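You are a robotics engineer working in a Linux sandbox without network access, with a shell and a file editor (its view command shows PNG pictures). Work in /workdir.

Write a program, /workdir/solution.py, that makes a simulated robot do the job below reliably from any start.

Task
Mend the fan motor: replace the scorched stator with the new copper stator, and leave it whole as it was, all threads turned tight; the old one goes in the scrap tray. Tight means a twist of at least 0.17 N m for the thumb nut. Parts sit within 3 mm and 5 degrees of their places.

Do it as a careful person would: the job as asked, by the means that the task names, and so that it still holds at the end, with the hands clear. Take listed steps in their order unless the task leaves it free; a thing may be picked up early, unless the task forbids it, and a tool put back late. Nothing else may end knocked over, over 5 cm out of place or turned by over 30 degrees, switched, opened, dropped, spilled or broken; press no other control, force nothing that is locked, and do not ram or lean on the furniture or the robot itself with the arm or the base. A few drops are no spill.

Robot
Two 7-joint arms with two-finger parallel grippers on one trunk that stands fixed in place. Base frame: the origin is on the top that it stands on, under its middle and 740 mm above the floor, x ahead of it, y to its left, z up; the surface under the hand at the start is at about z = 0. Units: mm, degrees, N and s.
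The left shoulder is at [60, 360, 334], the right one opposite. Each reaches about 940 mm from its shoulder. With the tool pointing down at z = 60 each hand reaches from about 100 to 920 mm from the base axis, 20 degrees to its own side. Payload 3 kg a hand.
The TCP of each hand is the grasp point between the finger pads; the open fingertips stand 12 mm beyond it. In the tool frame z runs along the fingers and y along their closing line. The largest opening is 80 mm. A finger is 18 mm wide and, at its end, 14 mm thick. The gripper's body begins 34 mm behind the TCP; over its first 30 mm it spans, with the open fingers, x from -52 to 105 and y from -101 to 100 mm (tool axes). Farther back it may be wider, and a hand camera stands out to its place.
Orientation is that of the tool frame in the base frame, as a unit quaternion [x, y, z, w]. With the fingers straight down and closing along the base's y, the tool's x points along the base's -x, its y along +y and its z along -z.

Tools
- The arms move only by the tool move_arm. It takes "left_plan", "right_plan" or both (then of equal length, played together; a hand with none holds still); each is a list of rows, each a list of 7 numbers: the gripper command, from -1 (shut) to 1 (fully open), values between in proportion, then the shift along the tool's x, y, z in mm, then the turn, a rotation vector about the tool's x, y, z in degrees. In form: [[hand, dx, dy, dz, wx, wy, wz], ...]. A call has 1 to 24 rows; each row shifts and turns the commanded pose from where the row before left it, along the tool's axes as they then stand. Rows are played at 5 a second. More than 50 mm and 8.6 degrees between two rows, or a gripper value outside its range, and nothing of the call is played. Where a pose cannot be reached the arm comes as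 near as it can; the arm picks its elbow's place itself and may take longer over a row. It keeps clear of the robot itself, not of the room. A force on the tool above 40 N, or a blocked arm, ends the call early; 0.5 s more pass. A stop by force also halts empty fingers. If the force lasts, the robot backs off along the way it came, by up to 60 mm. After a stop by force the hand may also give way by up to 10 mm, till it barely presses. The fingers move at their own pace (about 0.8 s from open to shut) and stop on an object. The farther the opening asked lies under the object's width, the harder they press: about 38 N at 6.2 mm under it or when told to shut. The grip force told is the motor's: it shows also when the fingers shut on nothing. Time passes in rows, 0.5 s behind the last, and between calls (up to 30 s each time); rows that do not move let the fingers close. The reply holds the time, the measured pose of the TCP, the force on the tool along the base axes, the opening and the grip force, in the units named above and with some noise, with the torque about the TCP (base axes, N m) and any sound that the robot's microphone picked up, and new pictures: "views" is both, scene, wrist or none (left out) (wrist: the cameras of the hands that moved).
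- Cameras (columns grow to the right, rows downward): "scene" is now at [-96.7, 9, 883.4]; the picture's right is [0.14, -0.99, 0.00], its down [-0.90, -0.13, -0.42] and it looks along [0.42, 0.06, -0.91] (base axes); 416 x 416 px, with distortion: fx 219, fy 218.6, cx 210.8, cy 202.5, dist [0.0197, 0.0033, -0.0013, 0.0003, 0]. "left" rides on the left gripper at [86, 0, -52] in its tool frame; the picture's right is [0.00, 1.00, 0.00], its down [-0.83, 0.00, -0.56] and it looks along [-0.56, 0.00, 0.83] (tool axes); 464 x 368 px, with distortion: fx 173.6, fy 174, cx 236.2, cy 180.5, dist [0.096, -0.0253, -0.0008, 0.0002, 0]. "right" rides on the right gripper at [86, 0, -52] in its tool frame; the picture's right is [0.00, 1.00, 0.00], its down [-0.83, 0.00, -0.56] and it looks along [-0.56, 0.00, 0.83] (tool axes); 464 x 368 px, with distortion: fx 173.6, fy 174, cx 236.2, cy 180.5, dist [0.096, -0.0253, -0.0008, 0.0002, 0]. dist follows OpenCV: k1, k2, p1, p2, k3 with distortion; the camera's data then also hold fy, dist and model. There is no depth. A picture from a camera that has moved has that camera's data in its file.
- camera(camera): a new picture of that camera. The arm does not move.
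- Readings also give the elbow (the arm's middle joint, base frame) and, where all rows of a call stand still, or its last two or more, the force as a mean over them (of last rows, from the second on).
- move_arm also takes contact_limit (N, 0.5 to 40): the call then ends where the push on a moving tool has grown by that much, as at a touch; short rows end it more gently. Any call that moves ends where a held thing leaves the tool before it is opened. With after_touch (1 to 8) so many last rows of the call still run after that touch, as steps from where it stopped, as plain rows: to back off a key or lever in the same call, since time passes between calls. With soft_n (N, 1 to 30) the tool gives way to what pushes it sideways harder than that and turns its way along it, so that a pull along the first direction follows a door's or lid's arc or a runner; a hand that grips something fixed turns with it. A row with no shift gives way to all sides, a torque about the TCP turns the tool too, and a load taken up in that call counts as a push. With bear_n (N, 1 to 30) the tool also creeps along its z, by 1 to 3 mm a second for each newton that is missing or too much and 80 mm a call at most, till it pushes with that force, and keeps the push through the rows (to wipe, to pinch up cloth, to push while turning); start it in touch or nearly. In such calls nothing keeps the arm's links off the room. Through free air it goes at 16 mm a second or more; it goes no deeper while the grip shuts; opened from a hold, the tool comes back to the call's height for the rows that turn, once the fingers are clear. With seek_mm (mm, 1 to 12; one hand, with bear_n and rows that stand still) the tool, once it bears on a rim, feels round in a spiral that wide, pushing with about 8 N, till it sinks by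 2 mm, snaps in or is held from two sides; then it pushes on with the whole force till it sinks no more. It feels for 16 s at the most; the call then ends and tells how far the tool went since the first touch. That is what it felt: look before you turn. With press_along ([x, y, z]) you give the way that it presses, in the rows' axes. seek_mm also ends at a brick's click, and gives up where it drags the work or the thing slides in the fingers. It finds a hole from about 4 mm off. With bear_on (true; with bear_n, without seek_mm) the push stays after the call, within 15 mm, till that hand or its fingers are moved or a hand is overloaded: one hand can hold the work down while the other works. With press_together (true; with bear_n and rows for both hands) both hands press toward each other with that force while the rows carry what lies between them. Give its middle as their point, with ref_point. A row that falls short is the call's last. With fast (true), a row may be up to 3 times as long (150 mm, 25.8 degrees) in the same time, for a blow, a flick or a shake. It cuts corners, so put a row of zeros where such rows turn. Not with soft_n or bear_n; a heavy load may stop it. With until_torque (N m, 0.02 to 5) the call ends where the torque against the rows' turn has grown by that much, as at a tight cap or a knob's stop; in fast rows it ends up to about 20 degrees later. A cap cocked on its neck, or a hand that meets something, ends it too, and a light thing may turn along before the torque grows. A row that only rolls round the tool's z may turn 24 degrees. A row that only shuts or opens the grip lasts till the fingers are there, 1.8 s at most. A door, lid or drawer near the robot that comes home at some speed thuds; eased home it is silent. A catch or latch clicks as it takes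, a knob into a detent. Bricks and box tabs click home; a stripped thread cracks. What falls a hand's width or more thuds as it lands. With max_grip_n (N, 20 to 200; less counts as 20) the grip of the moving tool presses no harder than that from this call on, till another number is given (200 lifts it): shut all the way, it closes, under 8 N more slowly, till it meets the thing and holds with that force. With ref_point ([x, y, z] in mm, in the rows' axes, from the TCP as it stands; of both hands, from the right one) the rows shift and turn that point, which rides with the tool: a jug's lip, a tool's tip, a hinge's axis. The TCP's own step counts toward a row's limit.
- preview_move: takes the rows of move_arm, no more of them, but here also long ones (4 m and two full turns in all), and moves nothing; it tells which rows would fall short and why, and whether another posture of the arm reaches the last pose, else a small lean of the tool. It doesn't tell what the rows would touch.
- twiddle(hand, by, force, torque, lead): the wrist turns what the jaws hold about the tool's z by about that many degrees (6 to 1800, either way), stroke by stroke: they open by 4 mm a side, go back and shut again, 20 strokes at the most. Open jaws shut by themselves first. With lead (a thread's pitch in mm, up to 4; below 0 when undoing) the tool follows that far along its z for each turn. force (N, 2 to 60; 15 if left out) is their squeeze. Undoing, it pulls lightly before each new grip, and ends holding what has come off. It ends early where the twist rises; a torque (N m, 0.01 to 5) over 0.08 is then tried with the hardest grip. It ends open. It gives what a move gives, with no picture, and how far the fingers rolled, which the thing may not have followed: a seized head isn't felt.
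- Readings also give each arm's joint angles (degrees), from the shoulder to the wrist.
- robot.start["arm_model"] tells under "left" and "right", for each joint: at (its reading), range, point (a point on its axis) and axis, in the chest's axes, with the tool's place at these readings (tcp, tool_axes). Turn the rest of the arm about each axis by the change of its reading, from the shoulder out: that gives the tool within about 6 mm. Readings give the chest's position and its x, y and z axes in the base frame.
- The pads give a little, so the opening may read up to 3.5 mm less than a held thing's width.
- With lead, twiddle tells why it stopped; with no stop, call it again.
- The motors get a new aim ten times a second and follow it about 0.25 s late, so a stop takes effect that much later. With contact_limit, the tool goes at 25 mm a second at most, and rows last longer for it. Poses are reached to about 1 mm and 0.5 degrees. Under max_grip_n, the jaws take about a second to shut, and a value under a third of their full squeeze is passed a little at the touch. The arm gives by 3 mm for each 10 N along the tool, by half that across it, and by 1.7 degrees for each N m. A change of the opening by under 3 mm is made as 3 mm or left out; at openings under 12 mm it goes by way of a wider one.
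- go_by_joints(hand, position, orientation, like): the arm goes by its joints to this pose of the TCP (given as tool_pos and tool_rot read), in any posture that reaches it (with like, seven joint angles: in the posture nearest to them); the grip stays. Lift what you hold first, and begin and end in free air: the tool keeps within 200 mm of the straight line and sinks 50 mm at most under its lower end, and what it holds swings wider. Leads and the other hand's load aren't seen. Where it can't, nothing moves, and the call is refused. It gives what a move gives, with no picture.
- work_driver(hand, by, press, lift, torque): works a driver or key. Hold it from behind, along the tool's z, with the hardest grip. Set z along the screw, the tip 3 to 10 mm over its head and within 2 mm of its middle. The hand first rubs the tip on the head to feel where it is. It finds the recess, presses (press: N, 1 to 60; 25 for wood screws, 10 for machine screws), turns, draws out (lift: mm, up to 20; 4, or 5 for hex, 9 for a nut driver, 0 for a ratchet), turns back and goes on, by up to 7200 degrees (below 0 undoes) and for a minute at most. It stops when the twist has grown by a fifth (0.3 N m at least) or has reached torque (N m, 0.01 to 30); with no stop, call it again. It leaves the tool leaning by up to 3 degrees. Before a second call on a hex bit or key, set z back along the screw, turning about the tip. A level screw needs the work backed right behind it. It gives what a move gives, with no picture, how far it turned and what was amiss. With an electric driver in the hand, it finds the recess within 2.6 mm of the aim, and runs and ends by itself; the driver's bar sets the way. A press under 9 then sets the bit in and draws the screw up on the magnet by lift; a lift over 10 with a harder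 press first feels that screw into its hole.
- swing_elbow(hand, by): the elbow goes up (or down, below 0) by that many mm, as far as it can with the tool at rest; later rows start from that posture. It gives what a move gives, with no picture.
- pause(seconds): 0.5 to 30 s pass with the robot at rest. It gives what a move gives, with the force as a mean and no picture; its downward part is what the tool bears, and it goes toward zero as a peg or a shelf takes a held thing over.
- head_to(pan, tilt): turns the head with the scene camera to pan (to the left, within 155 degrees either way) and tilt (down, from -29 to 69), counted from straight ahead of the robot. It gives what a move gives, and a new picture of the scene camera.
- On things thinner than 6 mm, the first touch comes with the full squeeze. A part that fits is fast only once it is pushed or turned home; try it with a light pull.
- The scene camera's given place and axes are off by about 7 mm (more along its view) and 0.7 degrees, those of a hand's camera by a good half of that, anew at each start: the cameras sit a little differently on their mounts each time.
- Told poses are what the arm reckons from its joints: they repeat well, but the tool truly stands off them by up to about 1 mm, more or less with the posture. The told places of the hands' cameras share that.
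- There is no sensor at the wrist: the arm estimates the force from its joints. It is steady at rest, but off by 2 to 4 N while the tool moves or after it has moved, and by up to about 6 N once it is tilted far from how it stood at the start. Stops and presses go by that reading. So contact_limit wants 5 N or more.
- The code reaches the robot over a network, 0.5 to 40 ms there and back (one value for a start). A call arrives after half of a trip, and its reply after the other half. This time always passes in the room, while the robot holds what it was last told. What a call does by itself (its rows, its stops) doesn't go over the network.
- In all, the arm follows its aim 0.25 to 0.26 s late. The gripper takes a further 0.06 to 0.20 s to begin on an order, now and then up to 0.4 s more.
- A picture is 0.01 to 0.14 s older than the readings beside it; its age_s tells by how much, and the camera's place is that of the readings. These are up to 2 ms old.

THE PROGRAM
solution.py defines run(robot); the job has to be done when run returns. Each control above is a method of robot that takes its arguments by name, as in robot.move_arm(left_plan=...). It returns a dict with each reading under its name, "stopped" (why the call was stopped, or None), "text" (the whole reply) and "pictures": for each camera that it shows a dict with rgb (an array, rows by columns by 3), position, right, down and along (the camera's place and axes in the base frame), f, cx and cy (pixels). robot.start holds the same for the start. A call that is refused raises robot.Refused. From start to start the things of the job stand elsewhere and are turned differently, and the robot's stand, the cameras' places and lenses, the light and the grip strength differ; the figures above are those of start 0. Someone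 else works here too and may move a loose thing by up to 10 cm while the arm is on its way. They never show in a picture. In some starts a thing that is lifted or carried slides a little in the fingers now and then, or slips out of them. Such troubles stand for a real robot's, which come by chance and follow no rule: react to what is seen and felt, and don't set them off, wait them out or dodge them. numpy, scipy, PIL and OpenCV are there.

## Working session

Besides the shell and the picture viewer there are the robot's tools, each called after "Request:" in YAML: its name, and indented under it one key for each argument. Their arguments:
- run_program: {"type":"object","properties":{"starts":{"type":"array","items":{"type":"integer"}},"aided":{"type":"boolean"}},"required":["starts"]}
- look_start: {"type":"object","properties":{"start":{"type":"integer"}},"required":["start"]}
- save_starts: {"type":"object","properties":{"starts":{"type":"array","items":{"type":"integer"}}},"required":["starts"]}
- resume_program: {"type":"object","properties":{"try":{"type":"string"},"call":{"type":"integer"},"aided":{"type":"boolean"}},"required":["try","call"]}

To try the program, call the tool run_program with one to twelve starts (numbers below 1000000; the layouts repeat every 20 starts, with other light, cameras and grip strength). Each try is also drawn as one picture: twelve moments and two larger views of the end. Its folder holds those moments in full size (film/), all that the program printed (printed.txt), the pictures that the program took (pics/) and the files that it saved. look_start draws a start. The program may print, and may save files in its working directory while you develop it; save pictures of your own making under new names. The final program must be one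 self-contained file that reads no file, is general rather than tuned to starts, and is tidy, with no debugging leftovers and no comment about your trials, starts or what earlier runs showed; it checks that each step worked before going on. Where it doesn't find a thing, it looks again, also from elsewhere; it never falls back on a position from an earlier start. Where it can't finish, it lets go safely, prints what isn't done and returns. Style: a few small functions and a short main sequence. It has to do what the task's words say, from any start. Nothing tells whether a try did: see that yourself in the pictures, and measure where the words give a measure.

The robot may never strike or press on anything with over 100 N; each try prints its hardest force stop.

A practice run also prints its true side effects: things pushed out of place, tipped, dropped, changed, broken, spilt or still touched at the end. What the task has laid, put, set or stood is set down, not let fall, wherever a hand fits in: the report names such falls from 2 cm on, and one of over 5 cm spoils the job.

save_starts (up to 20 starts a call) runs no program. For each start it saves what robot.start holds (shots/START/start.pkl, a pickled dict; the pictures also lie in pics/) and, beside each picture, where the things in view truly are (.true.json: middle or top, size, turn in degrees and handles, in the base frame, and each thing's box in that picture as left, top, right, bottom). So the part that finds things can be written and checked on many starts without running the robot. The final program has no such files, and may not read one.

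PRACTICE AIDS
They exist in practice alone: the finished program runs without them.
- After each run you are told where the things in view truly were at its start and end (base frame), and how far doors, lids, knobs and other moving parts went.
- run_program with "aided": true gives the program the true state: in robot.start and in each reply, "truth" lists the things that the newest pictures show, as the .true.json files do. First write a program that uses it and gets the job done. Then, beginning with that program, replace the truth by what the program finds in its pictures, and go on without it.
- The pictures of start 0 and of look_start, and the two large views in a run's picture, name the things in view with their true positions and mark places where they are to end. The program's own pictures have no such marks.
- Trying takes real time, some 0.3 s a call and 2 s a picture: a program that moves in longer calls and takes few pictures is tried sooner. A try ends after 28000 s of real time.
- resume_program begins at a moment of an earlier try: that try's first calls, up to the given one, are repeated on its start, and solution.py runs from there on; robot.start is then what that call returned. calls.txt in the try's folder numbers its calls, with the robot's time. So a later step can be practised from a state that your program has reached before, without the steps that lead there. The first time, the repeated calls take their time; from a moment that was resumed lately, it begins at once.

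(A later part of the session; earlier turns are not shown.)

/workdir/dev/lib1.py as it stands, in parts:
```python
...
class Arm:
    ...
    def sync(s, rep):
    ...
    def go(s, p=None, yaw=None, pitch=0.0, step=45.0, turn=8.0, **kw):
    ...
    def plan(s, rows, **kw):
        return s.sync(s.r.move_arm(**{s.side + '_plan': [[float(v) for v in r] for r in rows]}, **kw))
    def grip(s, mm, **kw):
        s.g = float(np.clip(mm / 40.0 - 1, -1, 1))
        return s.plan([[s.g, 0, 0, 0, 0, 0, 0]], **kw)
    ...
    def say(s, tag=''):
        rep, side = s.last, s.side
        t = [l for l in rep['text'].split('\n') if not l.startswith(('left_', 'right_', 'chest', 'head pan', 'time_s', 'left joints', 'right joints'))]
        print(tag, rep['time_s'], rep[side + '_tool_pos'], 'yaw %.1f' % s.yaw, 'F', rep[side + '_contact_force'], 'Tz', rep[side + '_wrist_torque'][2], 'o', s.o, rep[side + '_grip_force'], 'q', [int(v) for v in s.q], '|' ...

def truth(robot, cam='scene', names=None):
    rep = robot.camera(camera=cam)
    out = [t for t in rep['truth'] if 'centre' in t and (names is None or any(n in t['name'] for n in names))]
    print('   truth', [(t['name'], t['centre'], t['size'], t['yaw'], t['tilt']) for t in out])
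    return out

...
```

Request:
resume_program:
  try: "runs/008_start0"
  call: 164
  aided: true

```text
start 0: the program ran to its end; ended at 480 s after 43 calls; force stops 0; side effects: none; picture: runs/009_start0/film.png
truly, at the start (base frame, mm): motor base middle [255.0, 141.0, 52.0], turned -132.0 degrees; copper stator middle [314.0, -30.0, 20.0], turned 19.0 degrees; bearing bracket middle [255.0, 141.0, 82.0], turned -132.0 degrees; thumb nut middle [287.0, 176.0, 101.0], turned -132.0 degrees; thumb nut middle [223.0, 105.0, 101.0], turned -132.0 degrees; scorched stator middle [255.0, 141.0, 47.0], turned -132.0 degrees; scrap top [290.0, -170.0, 4.0], turned -90.0 degrees; fan motor leaflet middle [558.0, 180.0, 133.0], turned -100.0 degrees; rotor block middle [360.0, 270.0, 10.0], turned -90.0 degrees; scrap tray middle [290.0, -170.0, 11.0], turned -90.0 degrees
truly, at the end (base frame, mm): motor base middle [255.0, 140.0, 52.0], turned -131.0 degrees; copper stator middle [255.0, 140.0, 47.0], turned 49.0 degrees; rotor middle [359.0, 270.0, 55.0], turned 180.0 degrees; thrust collar middle [358.0, 270.0, 66.0], turned 179.0 degrees; bearing bracket middle [370.0, 45.0, 25.0], turned -180.0 degrees; thumb nut middle [200.0, -55.0, 7.0], turned -157.0 degrees; thumb nut middle [200.0, -10.0, 7.0], turned -112.0 degrees; scorched stator middle [290.0, -169.0, 24.0], turned 179.0 degrees; scrap top [290.0, -170.0, 4.0], turned -90.0 degrees; rotor block middle [359.0, 270.0, 10.0], turned -90.0 degrees; fan motor leaflet middle [558.0, 180.0, 133.0], turned -100.0 degrees; scrap tray middle [290.0, -170.0, 11.0], turned -90.0 degrees
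 0, 130, 0, 23, 20] | ["stopped in row 1 (right hand): the force on the tool changed by as much as was asked; the commanded pose now lies on the row's line, as far along as the tool got"]
off 8 451.5 [250.0, 134.2, 44.6] yaw 48.8 F [-1.8, -1.4, -0.1] Tz 0.09 o 79.8 0.1 q [68, 27, 0, 130, 0, 22, 20] | 
off 11 455.3 [248.0, 131.3, 43.9] yaw 49.3 F [0.8, -0.8, 1.0] Tz -0.02 o 79.8 0.1 q [67, 27, 1, 130, -1, 21, 20] | 
off -8 458.9 [260.0, 146.2, 59.6] yaw 49.2 F [-0.7, 1.0, 2.1] Tz -0.03 o 79.8 0.2 q [66, 27, 1, 127, -1, 25, 19] | ["stopped in row 1 (right hand): the force on the tool changed by as much as was asked; the commanded pose now lies on the row's line, as far along as the tool got"]
grip 466.8 [314.2, -30.4, 33.7] yaw 19.2 F [0.9, 1.1, -0.9] Tz -0.09 o 55.8 38.2 q [56, 19, -2, 151, 7, 9, 27] | 
 468.0 [313.9, -30.2, 55.2] yaw 19.1 F [-1.2, -0.4, -3.8] Tz 0.0 o 55.8 38.3 q [58, 15, -5, 151, 5, 13, 29] | 
   truth [('copper stator', [314.0, -30.0, 41.0], [56.0, 56.0, 40.0], 19.0, 1)]
 469.5 [313.6, -29.7, 90.3] yaw 19.1 F [-1.6, -0.4, -4.8] Tz -0.2 o 55.8 38.2 q [59, 8, -6, 153, 2, 18, 31] | 
   truth [('copper stator', [314.0, -29.0, 77.0], [56.0, 56.0, 40.0], 19.0, 0)]
 471.5 [313.9, -30.8, 159.9] yaw 19.1 F [-0.8, -0.8, -4.0] Tz -0.21 o 55.8 37.8 q [59, -3, -6, 153, -1, 30, 34] | 
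   truth [('copper stator', [314.0, -30.0, 146.0], [56.0, 56.0, 40.0], 19.0, 0)]
 473.2 [255.8, 140.5, 159.9] yaw 48.7 F [-1.5, -0.8, -3.0] Tz -0.13 o 55.8 37.7 q [65, 13, 3, 129, -1, 37, 20] | 
   truth [('motor base', [255.0, 140.0, 52.0], [124.0, 92.0, 104.0], -131.0, 0), ('copper stator', [256.0, 141.0, 146.0], [56.0, 56.0, 40.0], 49.0, 0)]
 475.2 [254.8, 140.1, 80.3] yaw 48.7 F [-0.6, -0.4, -4.4] Tz 0.02 o 55.8 38.4 q [67, 23, 0, 129, 0, 27, 19] | 
   truth [('motor base', [255.0, 140.0, 52.0], [124.0, 92.0, 104.0], -131.0, 0), ('copper stator', [255.0, 141.0, 66.0], [56.0, 56.0, 40.0], 49.0, 0)]
in 476.8 [255.5, 140.0, 64.3] yaw 48.7 F [-1.4, -1.4, -2.9] Tz 0.03 o 55.8 37.9 q [68, 25, 0, 129, 0, 24, 20] | ["stopped in row 1 (right hand): the force on the tool changed by as much as was asked; the commanded pose now lies on the row's line, as far along as the tool got"]
   truth [('motor base', [255.0, 140.0, 52.0], [124.0, 92.0, 104.0], -131.0, 0), ('copper stator', [255.0, 141.0, 50.0], [56.0, 56.0, 40.0], 49.0, 1)]
   truth [('motor base', [255.0, 140.0, 52.0], [124.0, 92.0, 104.0], -131.0, 0), ('copper stator', [255.0, 140.0, 47.0], [56.0, 56.0, 40.0], 49.0, 0)]
```

```bash
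cd /workdir; P=runs/009_start0/pics; ls $P | grep png | tr '\n' ' '; tail -n1 runs/009_start0/calls.txt; head -9 runs/009_start0/printed.txt | cut -c1-150
```

```text
217_right.png 221_right.png 223_right.png 225_right.png 227_right.png 229_right.png 231_right.png 232_right.png 233_right.png 234_right.png 237_right.png 207 479.5 s camera
reset 440.4 [254.5, 140.1, 240.6] yaw 49.3 F [-3.1, 0.3, -1.7] Tz 0.0 o 79.8 0.1 q [70, 4, -1, 127, 0, 48, 19] | 
   want [ 69.   5.   0. 127.   0.  48.  20.]
off 0 444.3 [255.2, 140.0, 59.7] yaw 48.8 F [-0.2, 0.0, 0.2] Tz -0.08 o 79.8 0.2 q [68, 26, 0, 129, 0, 24, 19] | ["stopped in row 1 (right hand): the 
off 5 447.8 [252.2, 136.4, 59.6] yaw 48.8 F [-2.0, -0.4, 2.5] Tz 0.0 o 79.8 0.2 q [68, 25, 0, 130, 0, 23, 20] | ["stopped in row 1 (right hand): the f
off 8 451.5 [250.0, 134.2, 44.6] yaw 48.8 F [-1.8, -1.4, -0.1] Tz 0.09 o 79.8 0.1 q [68, 27, 0, 130, 0, 22, 20] | 
off 11 455.3 [248.0, 131.3, 43.9] yaw 49.3 F [0.8, -0.8, 1.0] Tz -0.02 o 79.8 0.1 q [67, 27, 1, 130, -1, 21, 20] | 
off -8 458.9 [260.0, 146.2, 59.6] yaw 49.2 F [-0.7, 1.0, 2.1] Tz -0.03 o 79.8 0.2 q [66, 27, 1, 127, -1, 25, 19] | ["stopped in row 1 (right hand): th
grip 466.8 [314.2, -30.4, 33.7] yaw 19.2 F [0.9, 1.1, -0.9] Tz -0.09 o 55.8 38.2 q [56, 19, -2, 151, 7, 9, 27] | 
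 468.0 [313.9, -30.2, 55.2] yaw 19.1 F [-1.2, -0.4, -3.8] Tz 0.0 o 55.8 38.3 q [58, 15, -5, 151, 5, 13, 29] | 
```

```bash
cd /workdir; cat > dev/e8.py <<'EOF'
def run(robot):
    L = Arm(robot, 'left'); A = Arm(robot, 'right')
    M = np.array([255, 140, 0.]); B = np.array([358.3, 270, 0.]); K = np.array([370, 45, 0.]); N = np.array([200, -10, 0.])
    u = np.array([np.cos(np.radians(49)), np.sin(np.radians(49)), 0])
    A.grip(30); A.go(B + [0, 0, 170], 90); A.go(B + [0, 0, 130], views='wrist'); A.go(B + [0, 0, 95], step=20); A.go(B + [0, 0, 95]); A.grip(0, views='wrist'); A.say('rotor')
    A.go(B + [0, 0, 215], step=15); A.go(M + [0, 0, 215], 139, views='wrist'); truth(robot, 'right', ['rotor', 'base'])
    A.go(M + [0, 0, 170], step=20); A.go(M + [0, 0, 170], views='wrist'); A.go(M + [0, 0, 100], contact_limit=7); A.say('rotor in'); truth(robot, 'right', ['rotor', 'base'])
    A.grip(60); A.go(M + [0, 0, 170]); A.go(K + [0, 0, 170], 0); A.go(K + [0, 0, 100], views='wrist'); A.go(K + [0, 0, 37], step=20); A.go(K + [0, 0, 37]); A.grip(0, views='wrist'); A.say('bracket')
    A.go(K + [0, 0, 180], step=20); A.go(M + [0, 0, 180], 49, views='wrist'); A.go(M + [0, 0, 140], step=20); A.go(M + [0, 0, 140], views='wrist'); truth(robot, 'right', ['rotor', 'base', 'brack'])
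    A.go(M + [0, 0, 90], contact_limit=7); A.say('bracket on'); truth(robot, 'right', ['rotor', 'base', 'brack'])
    A.grip(60); A.go(M + [0, 0, 170]); A.grip(40)
    A.go(N + [0, 0, 170], 90); A.go(N + [0, 0, 70], views='wrist'); A.go(N + [0, 0, 14], step=20); A.go(N + [0, 0, 14]); A.grip(0, views='wrist'); A.say('nut')
    P = M - 48 * u
    A.go(N + [0, 0, 150]); A.go(P + [0, 0, 150], 229); A.go(P + [0, 0, 126], step=20); A.go(P + [0, 0, 126], views='wrist')
    A.go(P + [0, 0, 105], contact_limit=6); A.say('nut on'); truth(robot, 'right', ['nut', 'base', 'brack'])
    for k in range(3):
        A.plan([[-1, 0, 0, 0.0667, 0, 0, 24]] * 10, bear_n=4); A.say('turned'); truth(robot, 'right', ['nut'])
        z = A.p[2]
        A.grip(34); A.plan([[A.g, 0, 0, 0, 0, 0, -24]] * 10); A.go(P + [0, 0, z], 229); A.grip(0); A.say('shut')
    A.go(A.p + [0, 0, 5], contact_limit=7); A.say('pull'); truth(robot, 'right', ['nut', 'base'])
EOF
cat dev/lib1.py dev/e8.py > solution.py
```

```text
(no output)
```

Request:
resume_program:
  try: "runs/009_start0"
  call: 207
  aided: true

```text
start 0: the program ran to its end; ended at 560 s after 61 calls; force stops 0; side effects: mo nut1 is still touched; picture: runs/010_start0/film.png
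truly, at the start (base frame, mm): motor base middle [255.0, 141.0, 52.0], turned -132.0 degrees; copper stator middle [314.0, -30.0, 20.0], turned 19.0 degrees; bearing bracket middle [255.0, 141.0, 82.0], turned -132.0 degrees; thumb nut middle [287.0, 176.0, 101.0], turned -132.0 degrees; thumb nut middle [223.0, 105.0, 101.0], turned -132.0 degrees; scorched stator middle [255.0, 141.0, 47.0], turned -132.0 degrees; scrap top [290.0, -170.0, 4.0], turned -90.0 degrees; fan motor leaflet middle [558.0, 180.0, 133.0], turned -100.0 degrees; rotor block middle [360.0, 270.0, 10.0], turned -90.0 degrees; scrap tray middle [290.0, -170.0, 11.0], turned -90.0 degrees
truly, at the end (base frame, mm): motor base middle [255.0, 139.0, 52.0], turned -131.0 degrees; rotor middle [255.0, 140.0, 71.0], turned -132.0 degrees; thrust collar middle [255.0, 140.0, 82.0], turned -132.0 degrees; bearing bracket middle [254.0, 141.0, 83.0], turned -131.0 degrees; thumb nut middle [200.0, -55.0, 7.0], turned -157.0 degrees; thumb nut middle [223.0, 103.0, 105.0], turned 26.0 degrees; scorched stator middle [290.0, -169.0, 24.0], turned 179.0 degrees; scrap top [290.0, -170.0, 4.0], turned -90.0 degrees; rotor block middle [358.0, 270.0, 10.0], turned -90.0 degrees; scrap tray middle [290.0, -170.0, 11.0], turned -90.0 degrees; fan motor leaflet middle [558.0, 180.0, 133.0], turned -100.0 degrees
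 -132.0, 0), ('bearing bracket', [255.0, 141.0, 83.0], [120.0, 40.0, 49.0], -131.0, 0), ('rotor block', [358.0, 270.0, 10.0], [70.0, 70.0, 20.0], -90.0, 0)]
nut 524.0 [199.5, -10.2, 14.5] yaw 89.8 F [0.2, -1.0, -0.7] Tz 0.05 o 21.7 38.2 q [65, 20, 1, 156, -4, 2, -18] | 
nut on 532.4 [224.2, 103.6, 114.7] yaw 229.0 F [-0.5, 0.7, 1.2] Tz 0.04 o 21.7 37.7 q [66, 13, 4, 139, -2, 27, -157] | ["stopped in row 1 (right hand): the force on the tool changed by as much as was asked; the commanded pose now lies on the row's line, as far along as the tool got"]
   truth [('motor base', [255.0, 140.0, 52.0], [124.0, 92.0, 104.0], -131.0, 0), ('bearing bracket', [255.0, 141.0, 83.0], [120.0, 40.0, 49.0], -131.0, 0), ('thumb nut', [200.0, -55.0, 7.0], [24.0, 24.0, 14.0], -157.0, 0), ('thumb nut', [223.0, 104.0, 107.0], [24.0, 24.0, 14.0], 27.0, 0)]
turned 535.9 [223.6, 103.4, 114.0] yaw -11.1 F [-1.9, -2.0, 4.1] Tz 0.0 o 21.7 38.3 q [94, 14, -22, 139, 11, 28, 73] | 
   truth [('thumb nut', [200.0, -55.0, 7.0], [24.0, 24.0, 14.0], -157.0, 0), ('thumb nut', [223.0, 104.0, 107.0], [24.0, 24.0, 14.0], 147.0, 0)]
shut 541.0 [223.2, 102.6, 113.3] yaw 228.7 F [1.1, -1.8, 0.0] Tz -0.1 o 23.0 38.0 q [56, 13, 13, 139, -6, 27, -153] | 
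turned 544.4 [224.7, 103.2, 112.6] yaw -11.7 F [0.1, -2.1, 5.3] Tz 0.02 o 22.9 38.3 q [87, 13, -15, 139, 7, 27, 76] | 
   truth [('thumb nut', [200.0, -55.0, 7.0], [24.0, 24.0, 14.0], -157.0, 0), ('thumb nut', [223.0, 104.0, 106.0], [24.0, 24.0, 14.0], -93.0, 0)]
shut 550.1 [223.6, 103.1, 112.9] yaw 228.6 F [0.5, -0.3, -0.4] Tz 0.0 o 23.0 37.7 q [45, 14, 23, 139, -12, 27, -149] | 
turned 553.5 [223.7, 103.5, 112.5] yaw -11.4 F [0.9, -1.7, 3.3] Tz -0.05 o 23.0 38.2 q [78, 13, -7, 139, 3, 27, 79] | 
   truth [('thumb nut', [200.0, -55.0, 7.0], [24.0, 24.0, 14.0], -157.0, 0), ('thumb nut', [223.0, 104.0, 105.0], [24.0, 24.0, 14.0], 26.0, 0)]
shut 558.7 [223.5, 103.2, 112.8] yaw 228.7 F [0.6, 0.2, -1.2] Tz 0.01 o 21.7 37.5 q [41, 15, 27, 138, -14, 28, -147] | 
pull 559.5 [223.4, 103.0, 112.8] yaw 228.7 F [-0.2, -0.3, -1.3] Tz -0.01 o 21.7 37.8 q [41, 15, 27, 139, -14, 28, -147] | ["stopped in row 1 (right hand): the force on the tool changed by as much as was asked; the commanded pose now lies on the row's line, as far along as the tool got"]
   truth [('motor base', [255.0, 139.0, 52.0], [124.0, 92.0, 104.0], -131.0, 0), ('thumb nut', [200.0, -55.0, 7.0], [24.0, 24.0, 14.0], -157.0, 0), ('thumb nut', [223.0, 103.0, 105.0], [24.0, 24.0, 14.0], 26.0, 0)]
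```

```bash
cd /workdir; P=runs/010_start0/pics; ls $P | grep png | tr '\n' ' '; tail -n1 runs/010_start0/calls.txt; head -9 runs/010_start0/printed.txt | sed 's/\[[0-9.]*, [0-9.]*, [0-9.]*\], \(-\?[0-9.]*, [0-9]*)\)/\1/g' | cut -c1-250
```

```text
238_right.png 242_right.png 245_right.png 247_right.png 248_right.png 250_right.png 252_right.png 256_right.png 259_right.png 262_right.png 264_right.png 265_right.png 267_right.png 272_right.png 275_right.png 279_right.png 281_right.png 284_right.png 290_right.png 296_right.png 302_right.png 268 559.6 s camera
rotor 485.8 [358.1, 269.5, 94.3] yaw 90.2 F [-0.1, 0.1, -0.1] Tz 0.06 o 7.7 37.9 q [62, 42, 3, 91, -3, 46, -23] | 
   truth [('motor base', [255.0, 140.0, 52.0], -131.0, 0), ('rotor', [254.0, 140.0, 175.0], -132.0, 0), ('rotor block', [358.0, 270.0, 10.0], -90.0, 0)]
rotor in 495.3 [254.9, 140.3, 109.8] yaw 138.8 F [0.6, -0.9, -0.5] Tz 0.01 o 7.7 38.4 q [57, 19, 10, 130, -7, 30, -64] | ["stopped in row 2 (right hand): the force on the tool changed by as much as was asked; the commanded pose now lies on the row's 
   truth [('motor base', [255.0, 140.0, 52.0], -131.0, 0), ('rotor', [255.0, 140.0, 71.0], -132.0, 1), ('rotor block', [358.0, 270.0, 10.0], -90.0, 0)]
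bracket 506.3 [369.8, 44.3, 35.9] yaw 0.1 F [-0.1, 0.0, -0.7] Tz 0.02 o 39.8 38.0 q [57, 27, -3, 133, 5, 19, 48] | 
   truth [('motor base', [255.0, 140.0, 52.0], -131.0, 0), ('rotor', [255.0, 140.0, 71.0], -132.0, 0), ('bearing bracket', [255.0, 141.0, 125.0], -131.0, 0), ('rotor block', [358.0, 270.0, 10.0], -90.0, 0)]
bracket on 514.8 [255.1, 140.3, 97.7] yaw 49.0 F [0.1, 0.3, 0.7] Tz 0.08 o 39.8 38.8 q [65, 20, 3, 129, -2, 29, 21] | ["stopped in row 2 (right hand): the force on the tool changed by as much as was asked; the commanded pose now lies on the row's lin
   truth [('motor base', [255.0, 140.0, 52.0], -131.0, 0), ('rotor', [255.0, 140.0, 71.0], -132.0, 0), ('bearing bracket', [255.0, 141.0, 83.0], -131.0, 0), ('rotor block', [358.0, 270.0, 10.0], -90.0, 0)]
nut 524.0 [199.5, -10.2, 14.5] yaw 89.8 F [0.2, -1.0, -0.7] Tz 0.05 o 21.7 38.2 q [65, 20, 1, 156, -4, 2, -18] | 
```

```bash
cd /workdir; cat > dev/e9.py <<'EOF'
def tr(robot):
    rep = robot.camera(camera='right')
    print('      ', [(t['name'][:5], t['centre'], t['yaw']) for t in rep['truth'] if 'centre' in t and t['centre'][2] > 30 and t['name'][:5] in ('thumb', 'motor', 'beari')])
def run(robot):
    A = Arm(robot, 'right')
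    P = np.array([223.4, 103.2, 0]); z = 112.8
    for k in range(9):
        A.grip(34); z -= 0.667
        n = int(np.ceil((229 - A.yaw) / 24))
        if n > 0: A.plan([[A.g, 0, 0, 0, 0, 0, -(229 - A.yaw) / n]] * n)
        A.go(P + [0, 0, z], 229); A.grip(0); A.say('shut')
        A.plan([[-1, 0, 0, 0.0667, 0, 0, 24]] * 10, until_torque=0.2); A.say('turned'); tr(robot)
        if A.last['stopped']: break
    for T in (0.2, 0.25, 0.3, 0.4, 0.6, 1.0):
        A.grip(34); A.go(P + [0, 0, z], 150); A.grip(0); A.sync(robot.pause(seconds=0.5)); A.say('shut')
        A.plan([[-1, 0, 0, 0.0, 0, 0, 3]] * 24, until_torque=T); A.say('T %.2f' % T); A.sync(robot.pause(seconds=0.5)); A.say('  rest'); tr(robot)
EOF
cat dev/lib1.py dev/e9.py > solution.py
```

```text
(no output)
```

Request:
resume_program:
  try: "runs/010_start0"
  call: 268
  aided: true

```text
start 0: the program ran to its end; ended at 632 s after 48 calls; force stops 1, the hardest at 40 N; side effects: mo nut1 is still touched; picture: runs/011_start0/film.png
truly, at the start (base frame, mm): motor base middle [255.0, 141.0, 52.0], turned -132.0 degrees; copper stator middle [314.0, -30.0, 20.0], turned 19.0 degrees; bearing bracket middle [255.0, 141.0, 82.0], turned -132.0 degrees; thumb nut middle [287.0, 176.0, 101.0], turned -132.0 degrees; thumb nut middle [223.0, 105.0, 101.0], turned -132.0 degrees; scorched stator middle [255.0, 141.0, 47.0], turned -132.0 degrees; scrap top [290.0, -170.0, 4.0], turned -90.0 degrees; fan motor leaflet middle [558.0, 180.0, 133.0], turned -100.0 degrees; rotor block middle [360.0, 270.0, 10.0], turned -90.0 degrees; scrap tray middle [290.0, -170.0, 11.0], turned -90.0 degrees
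truly, at the end (base frame, mm): motor base middle [254.0, 139.0, 52.0], turned -132.0 degrees; copper stator middle [254.0, 140.0, 47.0], turned 48.0 degrees; rotor middle [254.0, 140.0, 71.0], turned -132.0 degrees; thrust collar middle [254.0, 139.0, 82.0], turned -132.0 degrees; bearing bracket middle [254.0, 140.0, 83.0], turned -132.0 degrees; thumb nut middle [200.0, -55.0, 7.0], turned -157.0 degrees; thumb nut middle [222.0, 103.0, 104.0], turned -153.0 degrees; scorched stator middle [290.0, -169.0, 24.0], turned 179.0 degrees; scrap top [290.0, -170.0, 4.0], turned -90.0 degrees; rotor block middle [358.0, 270.0, 10.0], turned -90.0 degrees; scrap tray middle [290.0, -170.0, 11.0], turned -90.0 degrees; fan motor leaflet middle [558.0, 180.0, 133.0], turned -100.0 degrees
 83.0], -132.0), ('thumb', [223.0, 104.0, 105.0], 133.0)]
shut 590.2 [223.4, 103.0, 112.7] yaw 149.7 F [1.9, -1.7, 0.2] Tz 0.13 o 21.6 38.4 q [49, 14, 19, 139, -10, 27, -71] | ['stops so far: 1, the hardest at 40 N']
T 0.30 595.5 [222.9, 102.8, 112.5] yaw 77.9 F [-2.6, -1.7, -0.3] Tz 0.08 o 21.6 38.1 q [59, 13, 10, 139, -4, 27, -4] | ['stops so far: 1, the hardest at 40 N']
  rest 596.6 [222.9, 102.8, 112.6] yaw 77.9 F [-2.6, -1.7, -0.2] Tz 0.08 o 21.6 37.4 q [59, 13, 10, 139, -4, 27, -4] | ['stops so far: 1, the hardest at 40 N']
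       [('motor', [254.0, 139.0, 52.0], -132.0), ('beari', [254.0, 140.0, 83.0], -132.0), ('thumb', [223.0, 104.0, 104.0], 57.0)]
shut 602.0 [223.1, 103.6, 112.1] yaw 150.2 F [0.5, -1.5, 0.5] Tz -0.18 o 23.0 38.1 q [50, 14, 19, 138, -10, 28, -71] | ['stops so far: 1, the hardest at 40 N']
T 0.40 607.7 [223.1, 103.7, 112.2] yaw 78.0 F [-0.7, -1.0, -0.6] Tz -0.05 o 23.0 38.5 q [60, 13, 10, 139, -5, 27, -3] | ['stops so far: 1, the hardest at 40 N']
  rest 608.7 [223.1, 103.7, 112.2] yaw 78.1 F [-0.6, -0.8, -0.5] Tz -0.05 o 23.0 38.1 q [60, 13, 10, 138, -5, 28, -3] | ['stops so far: 1, the hardest at 40 N']
       [('motor', [254.0, 139.0, 52.0], -132.0), ('beari', [254.0, 140.0, 83.0], -132.0), ('thumb', [223.0, 104.0, 104.0], -15.0)]
shut 614.5 [223.1, 102.9, 112.1] yaw 150.1 F [0.4, 2.1, -0.4] Tz -0.14 o 22.0 38.1 q [49, 14, 19, 139, -10, 27, -72] | ['stops so far: 1, the hardest at 40 N']
T 0.60 619.8 [222.8, 102.7, 112.0] yaw 78.1 F [0.1, -0.1, 0.5] Tz -0.07 o 21.6 38.2 q [59, 13, 10, 139, -5, 27, -3] | ['stops so far: 1, the hardest at 40 N']
  rest 620.8 [222.8, 102.7, 112.0] yaw 78.1 F [-0.2, -0.3, 0.8] Tz -0.08 o 21.6 37.6 q [59, 13, 10, 139, -5, 27, -3] | ['stops so far: 1, the hardest at 40 N']
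       [('motor', [254.0, 139.0, 52.0], -132.0), ('beari', [254.0, 140.0, 83.0], -132.0), ('thumb', [222.0, 103.0, 104.0], -81.0)]
shut 626.0 [223.8, 102.7, 112.1] yaw 149.9 F [-1.4, -2.9, 0.2] Tz 0.0 o 23.0 38.0 q [49, 14, 19, 138, -9, 28, -72] | ['stops so far: 1, the hardest at 40 N']
T 1.00 631.3 [222.6, 102.5, 111.9] yaw 78.1 F [-2.1, -3.6, 1.9] Tz -0.03 o 23.0 37.8 q [59, 13, 10, 139, -4, 27, -4] | ['stops so far: 1, the hardest at 40 N']
  rest 632.4 [222.6, 102.5, 111.9] yaw 78.1 F [-2.2, -3.8, 2.2] Tz -0.01 o 22.9 38.4 q [59, 13, 10, 139, -4, 27, -4] | ['stops so far: 1, the hardest at 40 N']
       [('motor', [254.0, 139.0, 52.0], -132.0), ('beari', [254.0, 140.0, 83.0], -132.0), ('thumb', [222.0, 103.0, 104.0], -153.0)]
```

```bash
cd /workdir; tail -n1 runs/011_start0/calls.txt; sed 's/q \[[^]]*\]//' runs/011_start0/printed.txt | cut -c1-220 | head -24
```

```text
316 632.4 s camera
shut 563.4 [223.3, 103.9, 112.2] yaw 229.2 F [-0.3, 0.7, 0.5] Tz -0.14 o 21.7 37.9  | ['stops so far: 1, the hardest at 40 N']
turned 567.2 [222.7, 103.5, 111.6] yaw 13.4 F [-1.5, -1.0, -0.2] Tz 0.07 o 21.7 38.0  | ['stops so far: 1, the hardest at 40 N', 'stopped in row 10 (right hand): the torque grew by the amount asked; the commanded pose is
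       [('motor', [255.0, 139.0, 52.0], -132.0), ('beari', [254.0, 140.0, 83.0], -132.0), ('thumb', [223.0, 104.0, 105.0], 170.0)]
shut 574.5 [223.0, 103.7, 111.9] yaw 150.1 F [-0.2, -1.0, 1.1] Tz -0.13 o 21.7 37.8  | ['stops so far: 1, the hardest at 40 N']
T 0.20 578.6 [223.1, 103.8, 111.8] yaw 118.6 F [-0.3, -0.5, 1.6] Tz -0.05 o 21.7 37.5  | ['stops so far: 1, the hardest at 40 N', 'stopped in row 12 (right hand): the torque grew by the amount asked; the commanded pose i
  rest 579.6 [223.1, 103.8, 111.8] yaw 118.7 F [-0.3, -0.4, 1.6] Tz -0.05 o 21.7 37.7  | ['stops so far: 1, the hardest at 40 N']
       [('motor', [255.0, 139.0, 52.0], -132.0), ('beari', [254.0, 140.0, 83.0], -132.0), ('thumb', [223.0, 104.0, 105.0], 141.0)]
shut 584.2 [223.4, 103.1, 112.5] yaw 150.0 F [1.3, 3.0, 1.2] Tz -0.06 o 22.7 38.1  | ['stops so far: 1, the hardest at 40 N']
T 0.25 585.6 [223.3, 103.0, 112.5] yaw 142.3 F [-1.8, 0.7, -1.3] Tz 0.19 o 22.7 37.8  | ['stops so far: 1, the hardest at 40 N', 'stopped in row 4 (right hand): the torque grew by the amount asked; the commanded pose is 
  rest 586.6 [223.3, 103.0, 112.5] yaw 142.4 F [-1.7, 0.3, -1.3] Tz 0.2 o 22.7 37.9  | ['stops so far: 1, the hardest at 40 N']
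       [('motor', [254.0, 139.0, 52.0], -132.0), ('beari', [254.0, 140.0, 83.0], -132.0), ('thumb', [223.0, 104.0, 105.0], 133.0)]
shut 590.2 [223.4, 103.0, 112.7] yaw 149.7 F [1.9, -1.7, 0.2] Tz 0.13 o 21.6 38.4  | ['stops so far: 1, the hardest at 40 N']
T 0.30 595.5 [222.9, 102.8, 112.5] yaw 77.9 F [-2.6, -1.7, -0.3] Tz 0.08 o 21.6 38.1  | ['stops so far: 1, the hardest at 40 N']
  rest 596.6 [222.9, 102.8, 112.6] yaw 77.9 F [-2.6, -1.7, -0.2] Tz 0.08 o 21.6 37.4  | ['stops so far: 1, the hardest at 40 N']
       [('motor', [254.0, 139.0, 52.0], -132.0), ('beari', [254.0, 140.0, 83.0], -132.0), ('thumb', [223.0, 104.0, 104.0], 57.0)]
shut 602.0 [223.1, 103.6, 112.1] yaw 150.2 F [0.5, -1.5, 0.5] Tz -0.18 o 23.0 38.1  | ['stops so far: 1, the hardest at 40 N']
T 0.40 607.7 [223.1, 103.7, 112.2] yaw 78.0 F [-0.7, -1.0, -0.6] Tz -0.05 o 23.0 38.5  | ['stops so far: 1, the hardest at 40 N']
  rest 608.7 [223.1, 103.7, 112.2] yaw 78.1 F [-0.6, -0.8, -0.5] Tz -0.05 o 23.0 38.1  | ['stops so far: 1, the hardest at 40 N']
       [('motor', [254.0, 139.0, 52.0], -132.0), ('beari', [254.0, 140.0, 83.0], -132.0), ('thumb', [223.0, 104.0, 104.0], -15.0)]
shut 614.5 [223.1, 102.9, 112.1] yaw 150.1 F [0.4, 2.1, -0.4] Tz -0.14 o 22.0 38.1  | ['stops so far: 1, the hardest at 40 N']
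T 0.60 619.8 [222.8, 102.7, 112.0] yaw 78.1 F [0.1, -0.1, 0.5] Tz -0.07 o 21.6 38.2  | ['stops so far: 1, the hardest at 40 N']
  rest 620.8 [222.8, 102.7, 112.0] yaw 78.1 F [-0.2, -0.3, 0.8] Tz -0.08 o 21.6 37.6  | ['stops so far: 1, the hardest at 40 N']
       [('motor', [254.0, 139.0, 52.0], -132.0), ('beari', [254.0, 140.0, 83.0], -132.0), ('thumb', [222.0, 103.0, 104.0], -81.0)]
shut 626.0 [223.8, 102.7, 112.1] yaw 149.9 F [-1.4, -2.9, 0.2] Tz 0.0 o 23.0 38.0  | ['stops so far: 1, the hardest at 40 N']
```

```bash
cd /workdir; sed -i "s/'left joints', 'right joints'))\]/'left joints', 'right joints', 'stops so far'))]/; s/'|', t or '')/'|', [l[:110] for l in t] or '')/" dev/lib1.py; cat > dev/e10.py <<'EOF'
def tr(robot):
    rep = robot.camera(camera='right')
    o = [(t['name'][:5], t['centre'], t['yaw']) for t in rep['truth'] if 'centre' in t and t['centre'][2] > 30 and t['name'][:5] in ('thumb', 'motor', 'beari')]
    print('      ', o)
    return o
def run(robot):
    A = Arm(robot, 'right')
    P = np.array([222.6, 103, 0]); z = 111.0
    for k in range(7):
        A.grip(34); z = max(z - 0.667, 108.5)
        n = int(np.ceil((229 - A.yaw) / 24))
        if n > 0: A.plan([[A.g, 0, 0, 0, 0, 0, -(229 - A.yaw) / n]] * n)
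        A.go(P + [0, 0, z], 229); A.grip(0); A.say('shut')
        A.plan([[-1, 0, 0, 0.0667, 0, 0, 24]] * 10, until_torque=0.4); A.say('turned'); tr(robot)
        if A.last['stopped']: break
    for T in (0.4, 0.5, 0.7, 1.0):
        A.grip(34); A.go(P + [0, 0, z], 150); A.grip(0); A.sync(robot.pause(seconds=0.5)); A.say('shut')
        A.plan([[-1, 0, 0, 0.0, 0, 0, 2]] * 8, until_torque=T); A.say('T %.2f' % T); A.sync(robot.pause(seconds=0.5)); A.say('  rest'); tr(robot)
EOF
cat dev/lib1.py dev/e10.py > solution.py
```

```text
(no output)
```

Request:
resume_program:
  try: "runs/011_start0"
  call: 316
  aided: true

```text
start 0: the program ran to its end; ended at 696 s after 52 calls; force stops 0; side effects: mo nut1 is still touched; picture: runs/012_start0/film.png
truly, at the start (base frame, mm): motor base middle [255.0, 141.0, 52.0], turned -132.0 degrees; copper stator middle [314.0, -30.0, 20.0], turned 19.0 degrees; bearing bracket middle [255.0, 141.0, 82.0], turned -132.0 degrees; thumb nut middle [287.0, 176.0, 101.0], turned -132.0 degrees; thumb nut middle [223.0, 105.0, 101.0], turned -132.0 degrees; scorched stator middle [255.0, 141.0, 47.0], turned -132.0 degrees; scrap top [290.0, -170.0, 4.0], turned -90.0 degrees; fan motor leaflet middle [558.0, 180.0, 133.0], turned -100.0 degrees; rotor block middle [360.0, 270.0, 10.0], turned -90.0 degrees; scrap tray middle [290.0, -170.0, 11.0], turned -90.0 degrees
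truly, at the end (base frame, mm): motor base middle [254.0, 139.0, 52.0], turned -132.0 degrees; copper stator middle [254.0, 140.0, 47.0], turned 48.0 degrees; rotor middle [254.0, 139.0, 71.0], turned -132.0 degrees; bearing bracket middle [254.0, 140.0, 82.0], turned -132.0 degrees; thumb nut middle [200.0, -55.0, 7.0], turned -157.0 degrees; thumb nut middle [222.0, 103.0, 101.0], turned -19.0 degrees; scorched stator middle [290.0, -169.0, 24.0], turned 179.0 degrees; scrap top [290.0, -170.0, 4.0], turned -90.0 degrees; rotor block middle [358.0, 270.0, 10.0], turned -90.0 degrees; scrap tray middle [290.0, -170.0, 11.0], turned -90.0 degrees; fan motor leaflet middle [558.0, 180.0, 133.0], turned -100.0 degrees
13 o 21.8 37.7 q [72, 14, -1, 139, 0, 26, 67] | ['stopped in row 10 (right hand): the torque grew by the amount asked; the commanded pose is now the measured on']
       [('motor', [254.0, 139.0, 52.0], -132.0), ('beari', [254.0, 140.0, 82.0], -132.0), ('thumb', [222.0, 103.0, 101.0], -18.0)]
shut 671.7 [223.0, 102.8, 107.9] yaw 150.2 F [-1.2, -1.5, -1.4] Tz 0.0 o 22.7 38.1 q [48, 15, 21, 138, -11, 27, -71] | 
T 0.40 673.9 [222.7, 102.9, 107.7] yaw 137.5 F [0.2, 0.2, 1.2] Tz -0.08 o 21.7 38.6 q [50, 14, 19, 139, -11, 27, -58] | ['stopped in row 8 (right hand): the torque grew by the amount asked; the commanded pose is now the measured one']
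  rest 674.9 [222.7, 102.9, 107.7] yaw 137.7 F [0.2, 0.7, 1.2] Tz -0.12 o 21.7 38.1 q [50, 14, 19, 139, -11, 27, -58] | 
       [('motor', [254.0, 139.0, 52.0], -132.0), ('beari', [253.0, 140.0, 82.0], -132.0), ('thumb', [222.0, 103.0, 101.0], -18.0)]
shut 678.7 [223.0, 103.0, 108.8] yaw 150.0 F [-0.1, 1.8, -0.8] Tz -0.19 o 22.6 38.1 q [47, 15, 21, 138, -11, 28, -71] | 
T 0.50 680.9 [222.2, 103.4, 109.2] yaw 137.1 F [-0.5, 0.4, 0.1] Tz -0.07 o 21.6 38.3 q [49, 14, 19, 139, -10, 27, -58] | ['stopped in row 8 (right hand): the torque grew by the amount asked; the commanded pose is now the measured one']
  rest 681.9 [222.2, 103.3, 109.2] yaw 137.2 F [-0.7, -0.3, 0.9] Tz 0.04 o 21.6 38.5 q [49, 14, 19, 139, -10, 27, -58] | 
       [('motor', [254.0, 139.0, 52.0], -132.0), ('beari', [253.0, 140.0, 82.0], -132.0), ('thumb', [222.0, 103.0, 101.0], -18.0)]
shut 685.7 [222.7, 102.9, 108.5] yaw 150.0 F [0.0, -1.5, 0.4] Tz -0.13 o 22.7 38.1 q [47, 15, 22, 139, -12, 27, -70] | 
T 0.70 688.2 [222.4, 103.2, 108.5] yaw 135.0 F [0.2, -0.7, 0.6] Tz 0.58 o 22.0 37.8 q [49, 14, 19, 139, -11, 27, -56] | 
  rest 689.3 [222.4, 103.2, 108.5] yaw 134.6 F [1.1, 1.3, -0.6] Tz 0.28 o 22.0 38.4 q [49, 14, 19, 139, -11, 27, -56] | 
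       [('motor', [254.0, 139.0, 52.0], -132.0), ('beari', [254.0, 140.0, 82.0], -132.0), ('thumb', [222.0, 103.0, 101.0], -19.0)]
shut 693.3 [223.0, 102.8, 108.5] yaw 149.9 F [-1.7, -2.4, 2.6] Tz -0.02 o 22.7 38.0 q [46, 15, 22, 138, -12, 28, -70] | 
T 1.00 695.4 [222.6, 103.0, 108.5] yaw 135.0 F [-2.8, -1.4, 0.7] Tz 0.5 o 21.9 38.1 q [49, 14, 20, 138, -11, 27, -55] | 
  rest 696.4 [222.6, 103.0, 108.5] yaw 134.6 F [-2.2, -0.2, -0.3] Tz 0.24 o 21.9 37.7 q [49, 14, 20, 138, -11, 27, -55] | 
       [('motor', [254.0, 139.0, 52.0], -132.0), ('beari', [254.0, 140.0, 82.0], -132.0), ('thumb', [222.0, 103.0, 101.0], -19.0)]
```

```bash
cd /workdir; tail -n1 runs/012_start0/calls.txt; sed 's/q \[[^]]*\]//' runs/012_start0/printed.txt | cut -c1-220 | head -14
```

```text
368 696.5 s camera
shut 637.3 [222.6, 103.1, 110.6] yaw 228.9 F [1.7, -0.6, 1.1] Tz 0.02 o 21.7 38.3  | 
turned 639.8 [223.0, 103.3, 110.4] yaw -11.3 F [4.1, 0.3, 2.7] Tz -0.08 o 21.7 38.3  | 
       [('motor', [254.0, 139.0, 52.0], -132.0), ('beari', [254.0, 140.0, 83.0], -132.0), ('thumb', [222.0, 103.0, 103.0], -33.0)]
shut 645.8 [222.8, 103.4, 109.7] yaw 228.7 F [2.2, -0.4, -1.4] Tz -0.05 o 22.9 37.6  | 
turned 648.3 [222.2, 103.4, 109.2] yaw -11.7 F [-1.4, -1.3, 2.6] Tz 0.07 o 22.8 37.8  | 
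       [('motor', [254.0, 139.0, 52.0], -132.0), ('beari', [254.0, 140.0, 83.0], -132.0), ('thumb', [222.0, 103.0, 103.0], 88.0)]
shut 653.6 [223.0, 102.9, 108.8] yaw 228.4 F [-2.3, 1.7, 1.1] Tz -0.01 o 23.0 37.5  | 
turned 656.1 [223.0, 103.0, 108.4] yaw -11.9 F [-0.2, 0.5, 0.4] Tz -0.16 o 23.0 38.3  | 
       [('motor', [254.0, 139.0, 52.0], -132.0), ('beari', [254.0, 140.0, 83.0], -132.0), ('thumb', [222.0, 103.0, 102.0], -153.0)]
shut 661.4 [222.9, 102.8, 108.1] yaw 228.5 F [-0.5, -0.5, -0.3] Tz 0.03 o 21.7 37.9  | 
turned 664.1 [223.5, 103.1, 108.0] yaw 2.7 F [1.0, -0.5, -0.2] Tz 0.13 o 21.8 37.7  | ['stopped in row 10 (right hand): the torque grew by the amount asked; the commanded pose is now the measured on']
       [('motor', [254.0, 139.0, 52.0], -132.0), ('beari', [254.0, 140.0, 82.0], -132.0), ('thumb', [222.0, 103.0, 101.0], -18.0)]
shut 671.7 [223.0, 102.8, 107.9] yaw 150.2 F [-1.2, -1.5, -1.4] Tz 0.0 o 22.7 38.1  | 
T 0.40 673.9 [222.7, 102.9, 107.7] yaw 137.5 F [0.2, 0.2, 1.2] Tz -0.08 o 21.7 38.6  | ['stopped in row 8 (right hand): the torque grew by the amount asked; the commanded pose is now the measured one']
```

```bash
cd /workdir; cat > dev/e11.py <<'EOF'
def tr(robot):
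    rep = robot.camera(camera='right')
    o = [(t['name'][:5], t['centre'], t['yaw']) for t in rep['truth'] if 'centre' in t and t['centre'][2] > 30 and t['name'][:5] in ('thumb', 'motor', 'beari')]
    print('      ', o)
    return o
def run(robot):
    A = Arm(robot, 'right')
    P = np.array([222.6, 103, 0]); z = 108.5
    A.grip(34); A.go(P + [0, 0, z], 100); A.grip(0); A.say('shut')
    out = []
    for k in range(14):
        A.plan([[-1, 0, 0, 0.0, 0, 0, -2.5]]); out.append((round(A.yaw, 1), A.last['right_wrist_torque'][2]))
    print('undo', out); tr(robot)
    A.grip(34); A.go(P + [0, 0, z], 200); A.grip(0); A.say('shut')
    out = []
    for k in range(24):
        A.plan([[-1, 0, 0, 0.0, 0, 0, 3]]); out.append((round(A.yaw, 1), A.last['right_wrist_torque'][2]))
    print('do', out); tr(robot)
    A.plan([[-1, 0, 0, 0.0, 0, 0, 24]] * 5); A.say('past'); tr(robot)
    A.grip(34); A.go(P + [0, 0, z], 100)
    A.sync(robot.twiddle(hand='right', by=-60, force=30, torque=0.6, lead=-1.0)); A.say('tw undo'); print(A.last['text'][-300:]); tr(robot)
    A.sync(robot.twiddle(hand='right', by=360, force=20, torque=0.3, lead=1.0)); A.say('tw do'); print(A.last['text'][-300:]); tr(robot)
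EOF
cat dev/lib1.py dev/e11.py > solution.py
```

```text
(no output)
```

Request:
resume_program:
  try: "runs/012_start0"
  call: 368
  aided: true

```text
start 0: the program ran to its end; ended at 764 s after 54 calls; force stops 0; side effects: none; picture: runs/013_start0/film.png
truly, at the start (base frame, mm): motor base middle [255.0, 141.0, 52.0], turned -132.0 degrees; copper stator middle [314.0, -30.0, 20.0], turned 19.0 degrees; bearing bracket middle [255.0, 141.0, 82.0], turned -132.0 degrees; thumb nut middle [287.0, 176.0, 101.0], turned -132.0 degrees; thumb nut middle [223.0, 105.0, 101.0], turned -132.0 degrees; scorched stator middle [255.0, 141.0, 47.0], turned -132.0 degrees; scrap top [290.0, -170.0, 4.0], turned -90.0 degrees; fan motor leaflet middle [558.0, 180.0, 133.0], turned -100.0 degrees; rotor block middle [360.0, 270.0, 10.0], turned -90.0 degrees; scrap tray middle [290.0, -170.0, 11.0], turned -90.0 degrees
truly, at the end (base frame, mm): motor base middle [254.0, 138.0, 52.0], turned -132.0 degrees; copper stator middle [253.0, 138.0, 47.0], turned 48.0 degrees; rotor middle [253.0, 138.0, 71.0], turned -133.0 degrees; bearing bracket middle [253.0, 139.0, 82.0], turned -132.0 degrees; thumb nut middle [200.0, -55.0, 7.0], turned -157.0 degrees; thumb nut middle [221.0, 102.0, 101.0], turned -20.0 degrees; scorched stator middle [290.0, -169.0, 24.0], turned 179.0 degrees; scrap top [290.0, -170.0, 4.0], turned -90.0 degrees; rotor block middle [358.0, 270.0, 10.0], turned -90.0 degrees; scrap tray middle [290.0, -170.0, 11.0], turned -90.0 degrees; fan motor leaflet middle [558.0, 180.0, 133.0], turned -100.0 degrees
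 139.0, 52.0], -132.0), ('beari', [253.0, 140.0, 82.0], -132.0), ('thumb', [222.0, 103.0, 101.0], -18.0)]
shut 714.6 [223.0, 103.1, 108.7] yaw 200.0 F [-1.1, 0.2, 0.4] Tz 0.05 o 22.9 37.8 q [38, 16, 30, 138, -18, 28, -116] | 
do [(np.float64(197.2), 0.18), (np.float64(194.3), 0.17), (np.float64(190.8), 0.0), (np.float64(187.7), -0.11), (np.float64(185.4), 0.25), (np.float64(182.6), 0.51), (np.float64(180.0), 0.44), (np.float64(176.7), 0.45), (np.float64(173.6), 0.47), (np.float64(170.5), 0.38), (np.float64(167.4), 0.4), (np.float64(164.6), 0.39), (np.float64(161.4), 0.34), (np.float64(158.2), 0.19), (np.float64(155.3), -0.09), (np.float64(152.0), 0.02), (np.float64(148.9), -0.06), (np.float64(146.0), -0.09), (np.float64(142.9), -0.21), (np.float64(140.1), 0.04), (np.float64(137.5), 0.3), (np.float64(135.0), 0.48), (np.float64(131.7), 0.4), (np.float64(128.8), 0.23)]
       [('motor', [254.0, 139.0, 52.0], -132.0), ('beari', [254.0, 140.0, 82.0], -132.0), ('thumb', [222.0, 103.0, 101.0], -20.0)]
past 733.5 [223.0, 103.1, 109.4] yaw 7.5 F [-2.8, -1.6, 3.6] Tz -0.07 o 22.1 37.7 q [69, 13, 0, 139, 0, 27, 63] | 
       [('motor', [254.0, 139.0, 52.0], -132.0), ('beari', [254.0, 140.0, 82.0], -132.0), ('thumb', [222.0, 103.0, 101.0], -21.0)]
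tw undo 745.4 [222.9, 102.8, 107.8] yaw 160.7 F [0.4, -0.2, 1.5] Tz 0.01 o 36.3 0.0 q [34, 17, 33, 138, -20, 28, -75] | ['fingers rolled: -60.0', 'strokes: 1']
0
right_joint angles: [34.4, 17.1, 33.9, 138.8, -20.6, 28.2, -75.3]
right_elbow: [165.0, -232.1, 616.1]
chest position: [-0.0, 0.1, 334.0]
chest axes: [[1.0, 0.0, 0.0], [0.0, 1.0, 0.0], [0.0, 0.0, 1.0]]
head pan, tilt: [8.1, 65.1]
stops so far: 1, the hardest at 40 N
fingers rolled: -60.0
strokes: 1
       [('motor', [254.0, 139.0, 52.0], -132.0), ('beari', [253.0, 139.0, 82.0], -132.0), ('thumb', [222.0, 103.0, 101.0], -20.0)]
tw do 764.1 [222.3, 102.4, 108.3] yaw 46.6 F [-1.1, -0.9, 1.7] Tz -0.02 o 36.7 0.1 q [52, 14, 16, 139, -9, 26, 30] | ['fingers rolled: 98.0', 'strokes: 3', 'stopped: the twist at the wrist rose to the torque asked for']
, 30.8]
right_elbow: [135.1, -222.0, 620.2]
chest position: [-0.0, 0.1, 334.0]
chest axes: [[1.0, 0.0, 0.0], [0.0, 1.0, 0.0], [0.0, 0.0, 1.0]]
head pan, tilt: [8.1, 65.1]
stops so far: 1, the hardest at 40 N
fingers rolled: 98.0
strokes: 3
stopped: the twist at the wrist rose to the torque asked for
       [('motor', [254.0, 138.0, 52.0], -132.0), ('beari', [253.0, 139.0, 82.0], -132.0), ('thumb', [221.0, 102.0, 101.0], -20.0)]
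```

```bash
cd /workdir; sed 's/np.float64//g' runs/013_start0/printed.txt | head -7 | cut -c1-600; cat > dev/e12.py <<'EOF'
def run(robot):
    A = Arm(robot, 'right')
    P = np.array([223.4, 103.2, 0]); z = 112.8 - 0.667
    def say(t): A.say(t); print([l for l in A.last['text'].split('\n') if 'stop' in l])
    A.grip(34); say('open')
    A.plan([[A.g, 0, 0, 0, 0, 0, -(229 - A.yaw)]]); say('roll')
    A.go(P + [0, 0, z], 229); say('go'); A.grip(0); say('shut')
EOF
cat dev/lib1.py dev/e12.py > solution.py
```

```text
shut 700.0 [222.6, 102.9, 108.4] yaw 100.2 F [-2.3, -1.6, -0.2] Tz -0.03 o 22.3 38.4 q [54, 14, 15, 139, -8, 26, -23] | 
undo [((101.9), -0.35), ((104.5), -0.37), ((107.0), -0.3), ((109.8), -0.28), ((112.2), -0.23), ((114.9), -0.23), ((117.1), -0.1), ((120.0), -0.15), ((122.5), -0.17), ((124.9), -0.09), ((127.5), -0.04), ((130.2), -0.04), ((132.5), 0.14), ((135.3), 0.12)]
       [('motor', [254.0, 139.0, 52.0], -132.0), ('beari', [253.0, 140.0, 82.0], -132.0), ('thumb', [222.0, 103.0, 101.0], -18.0)]
shut 714.6 [223.0, 103.1, 108.7] yaw 200.0 F [-1.1, 0.2, 0.4] Tz 0.05 o 22.9 37.8 q [38, 16, 30, 138, -18, 28, -116] | 
do [((197.2), 0.18), ((194.3), 0.17), ((190.8), 0.0), ((187.7), -0.11), ((185.4), 0.25), ((182.6), 0.51), ((180.0), 0.44), ((176.7), 0.45), ((173.6), 0.47), ((170.5), 0.38), ((167.4), 0.4), ((164.6), 0.39), ((161.4), 0.34), ((158.2), 0.19), ((155.3), -0.09), ((152.0), 0.02), ((148.9), -0.06), ((146.0), -0.09), ((142.9), -0.21), ((140.1), 0.04), ((137.5), 0.3), ((135.0), 0.48), ((131.7), 0.4), ((128.8), 0.23)]
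       [('motor', [254.0, 139.0, 52.0], -132.0), ('beari', [254.0, 140.0, 82.0], -132.0), ('thumb', [222.0, 103.0, 101.0], -20.0)]
past 733.5 [223.0, 103.1, 109.4] yaw 7.5 F [-2.8, -1.6, 3.6] Tz -0.07 o 22.1 37.7 q [69, 13, 0, 139, 0, 27, 63] | 
```

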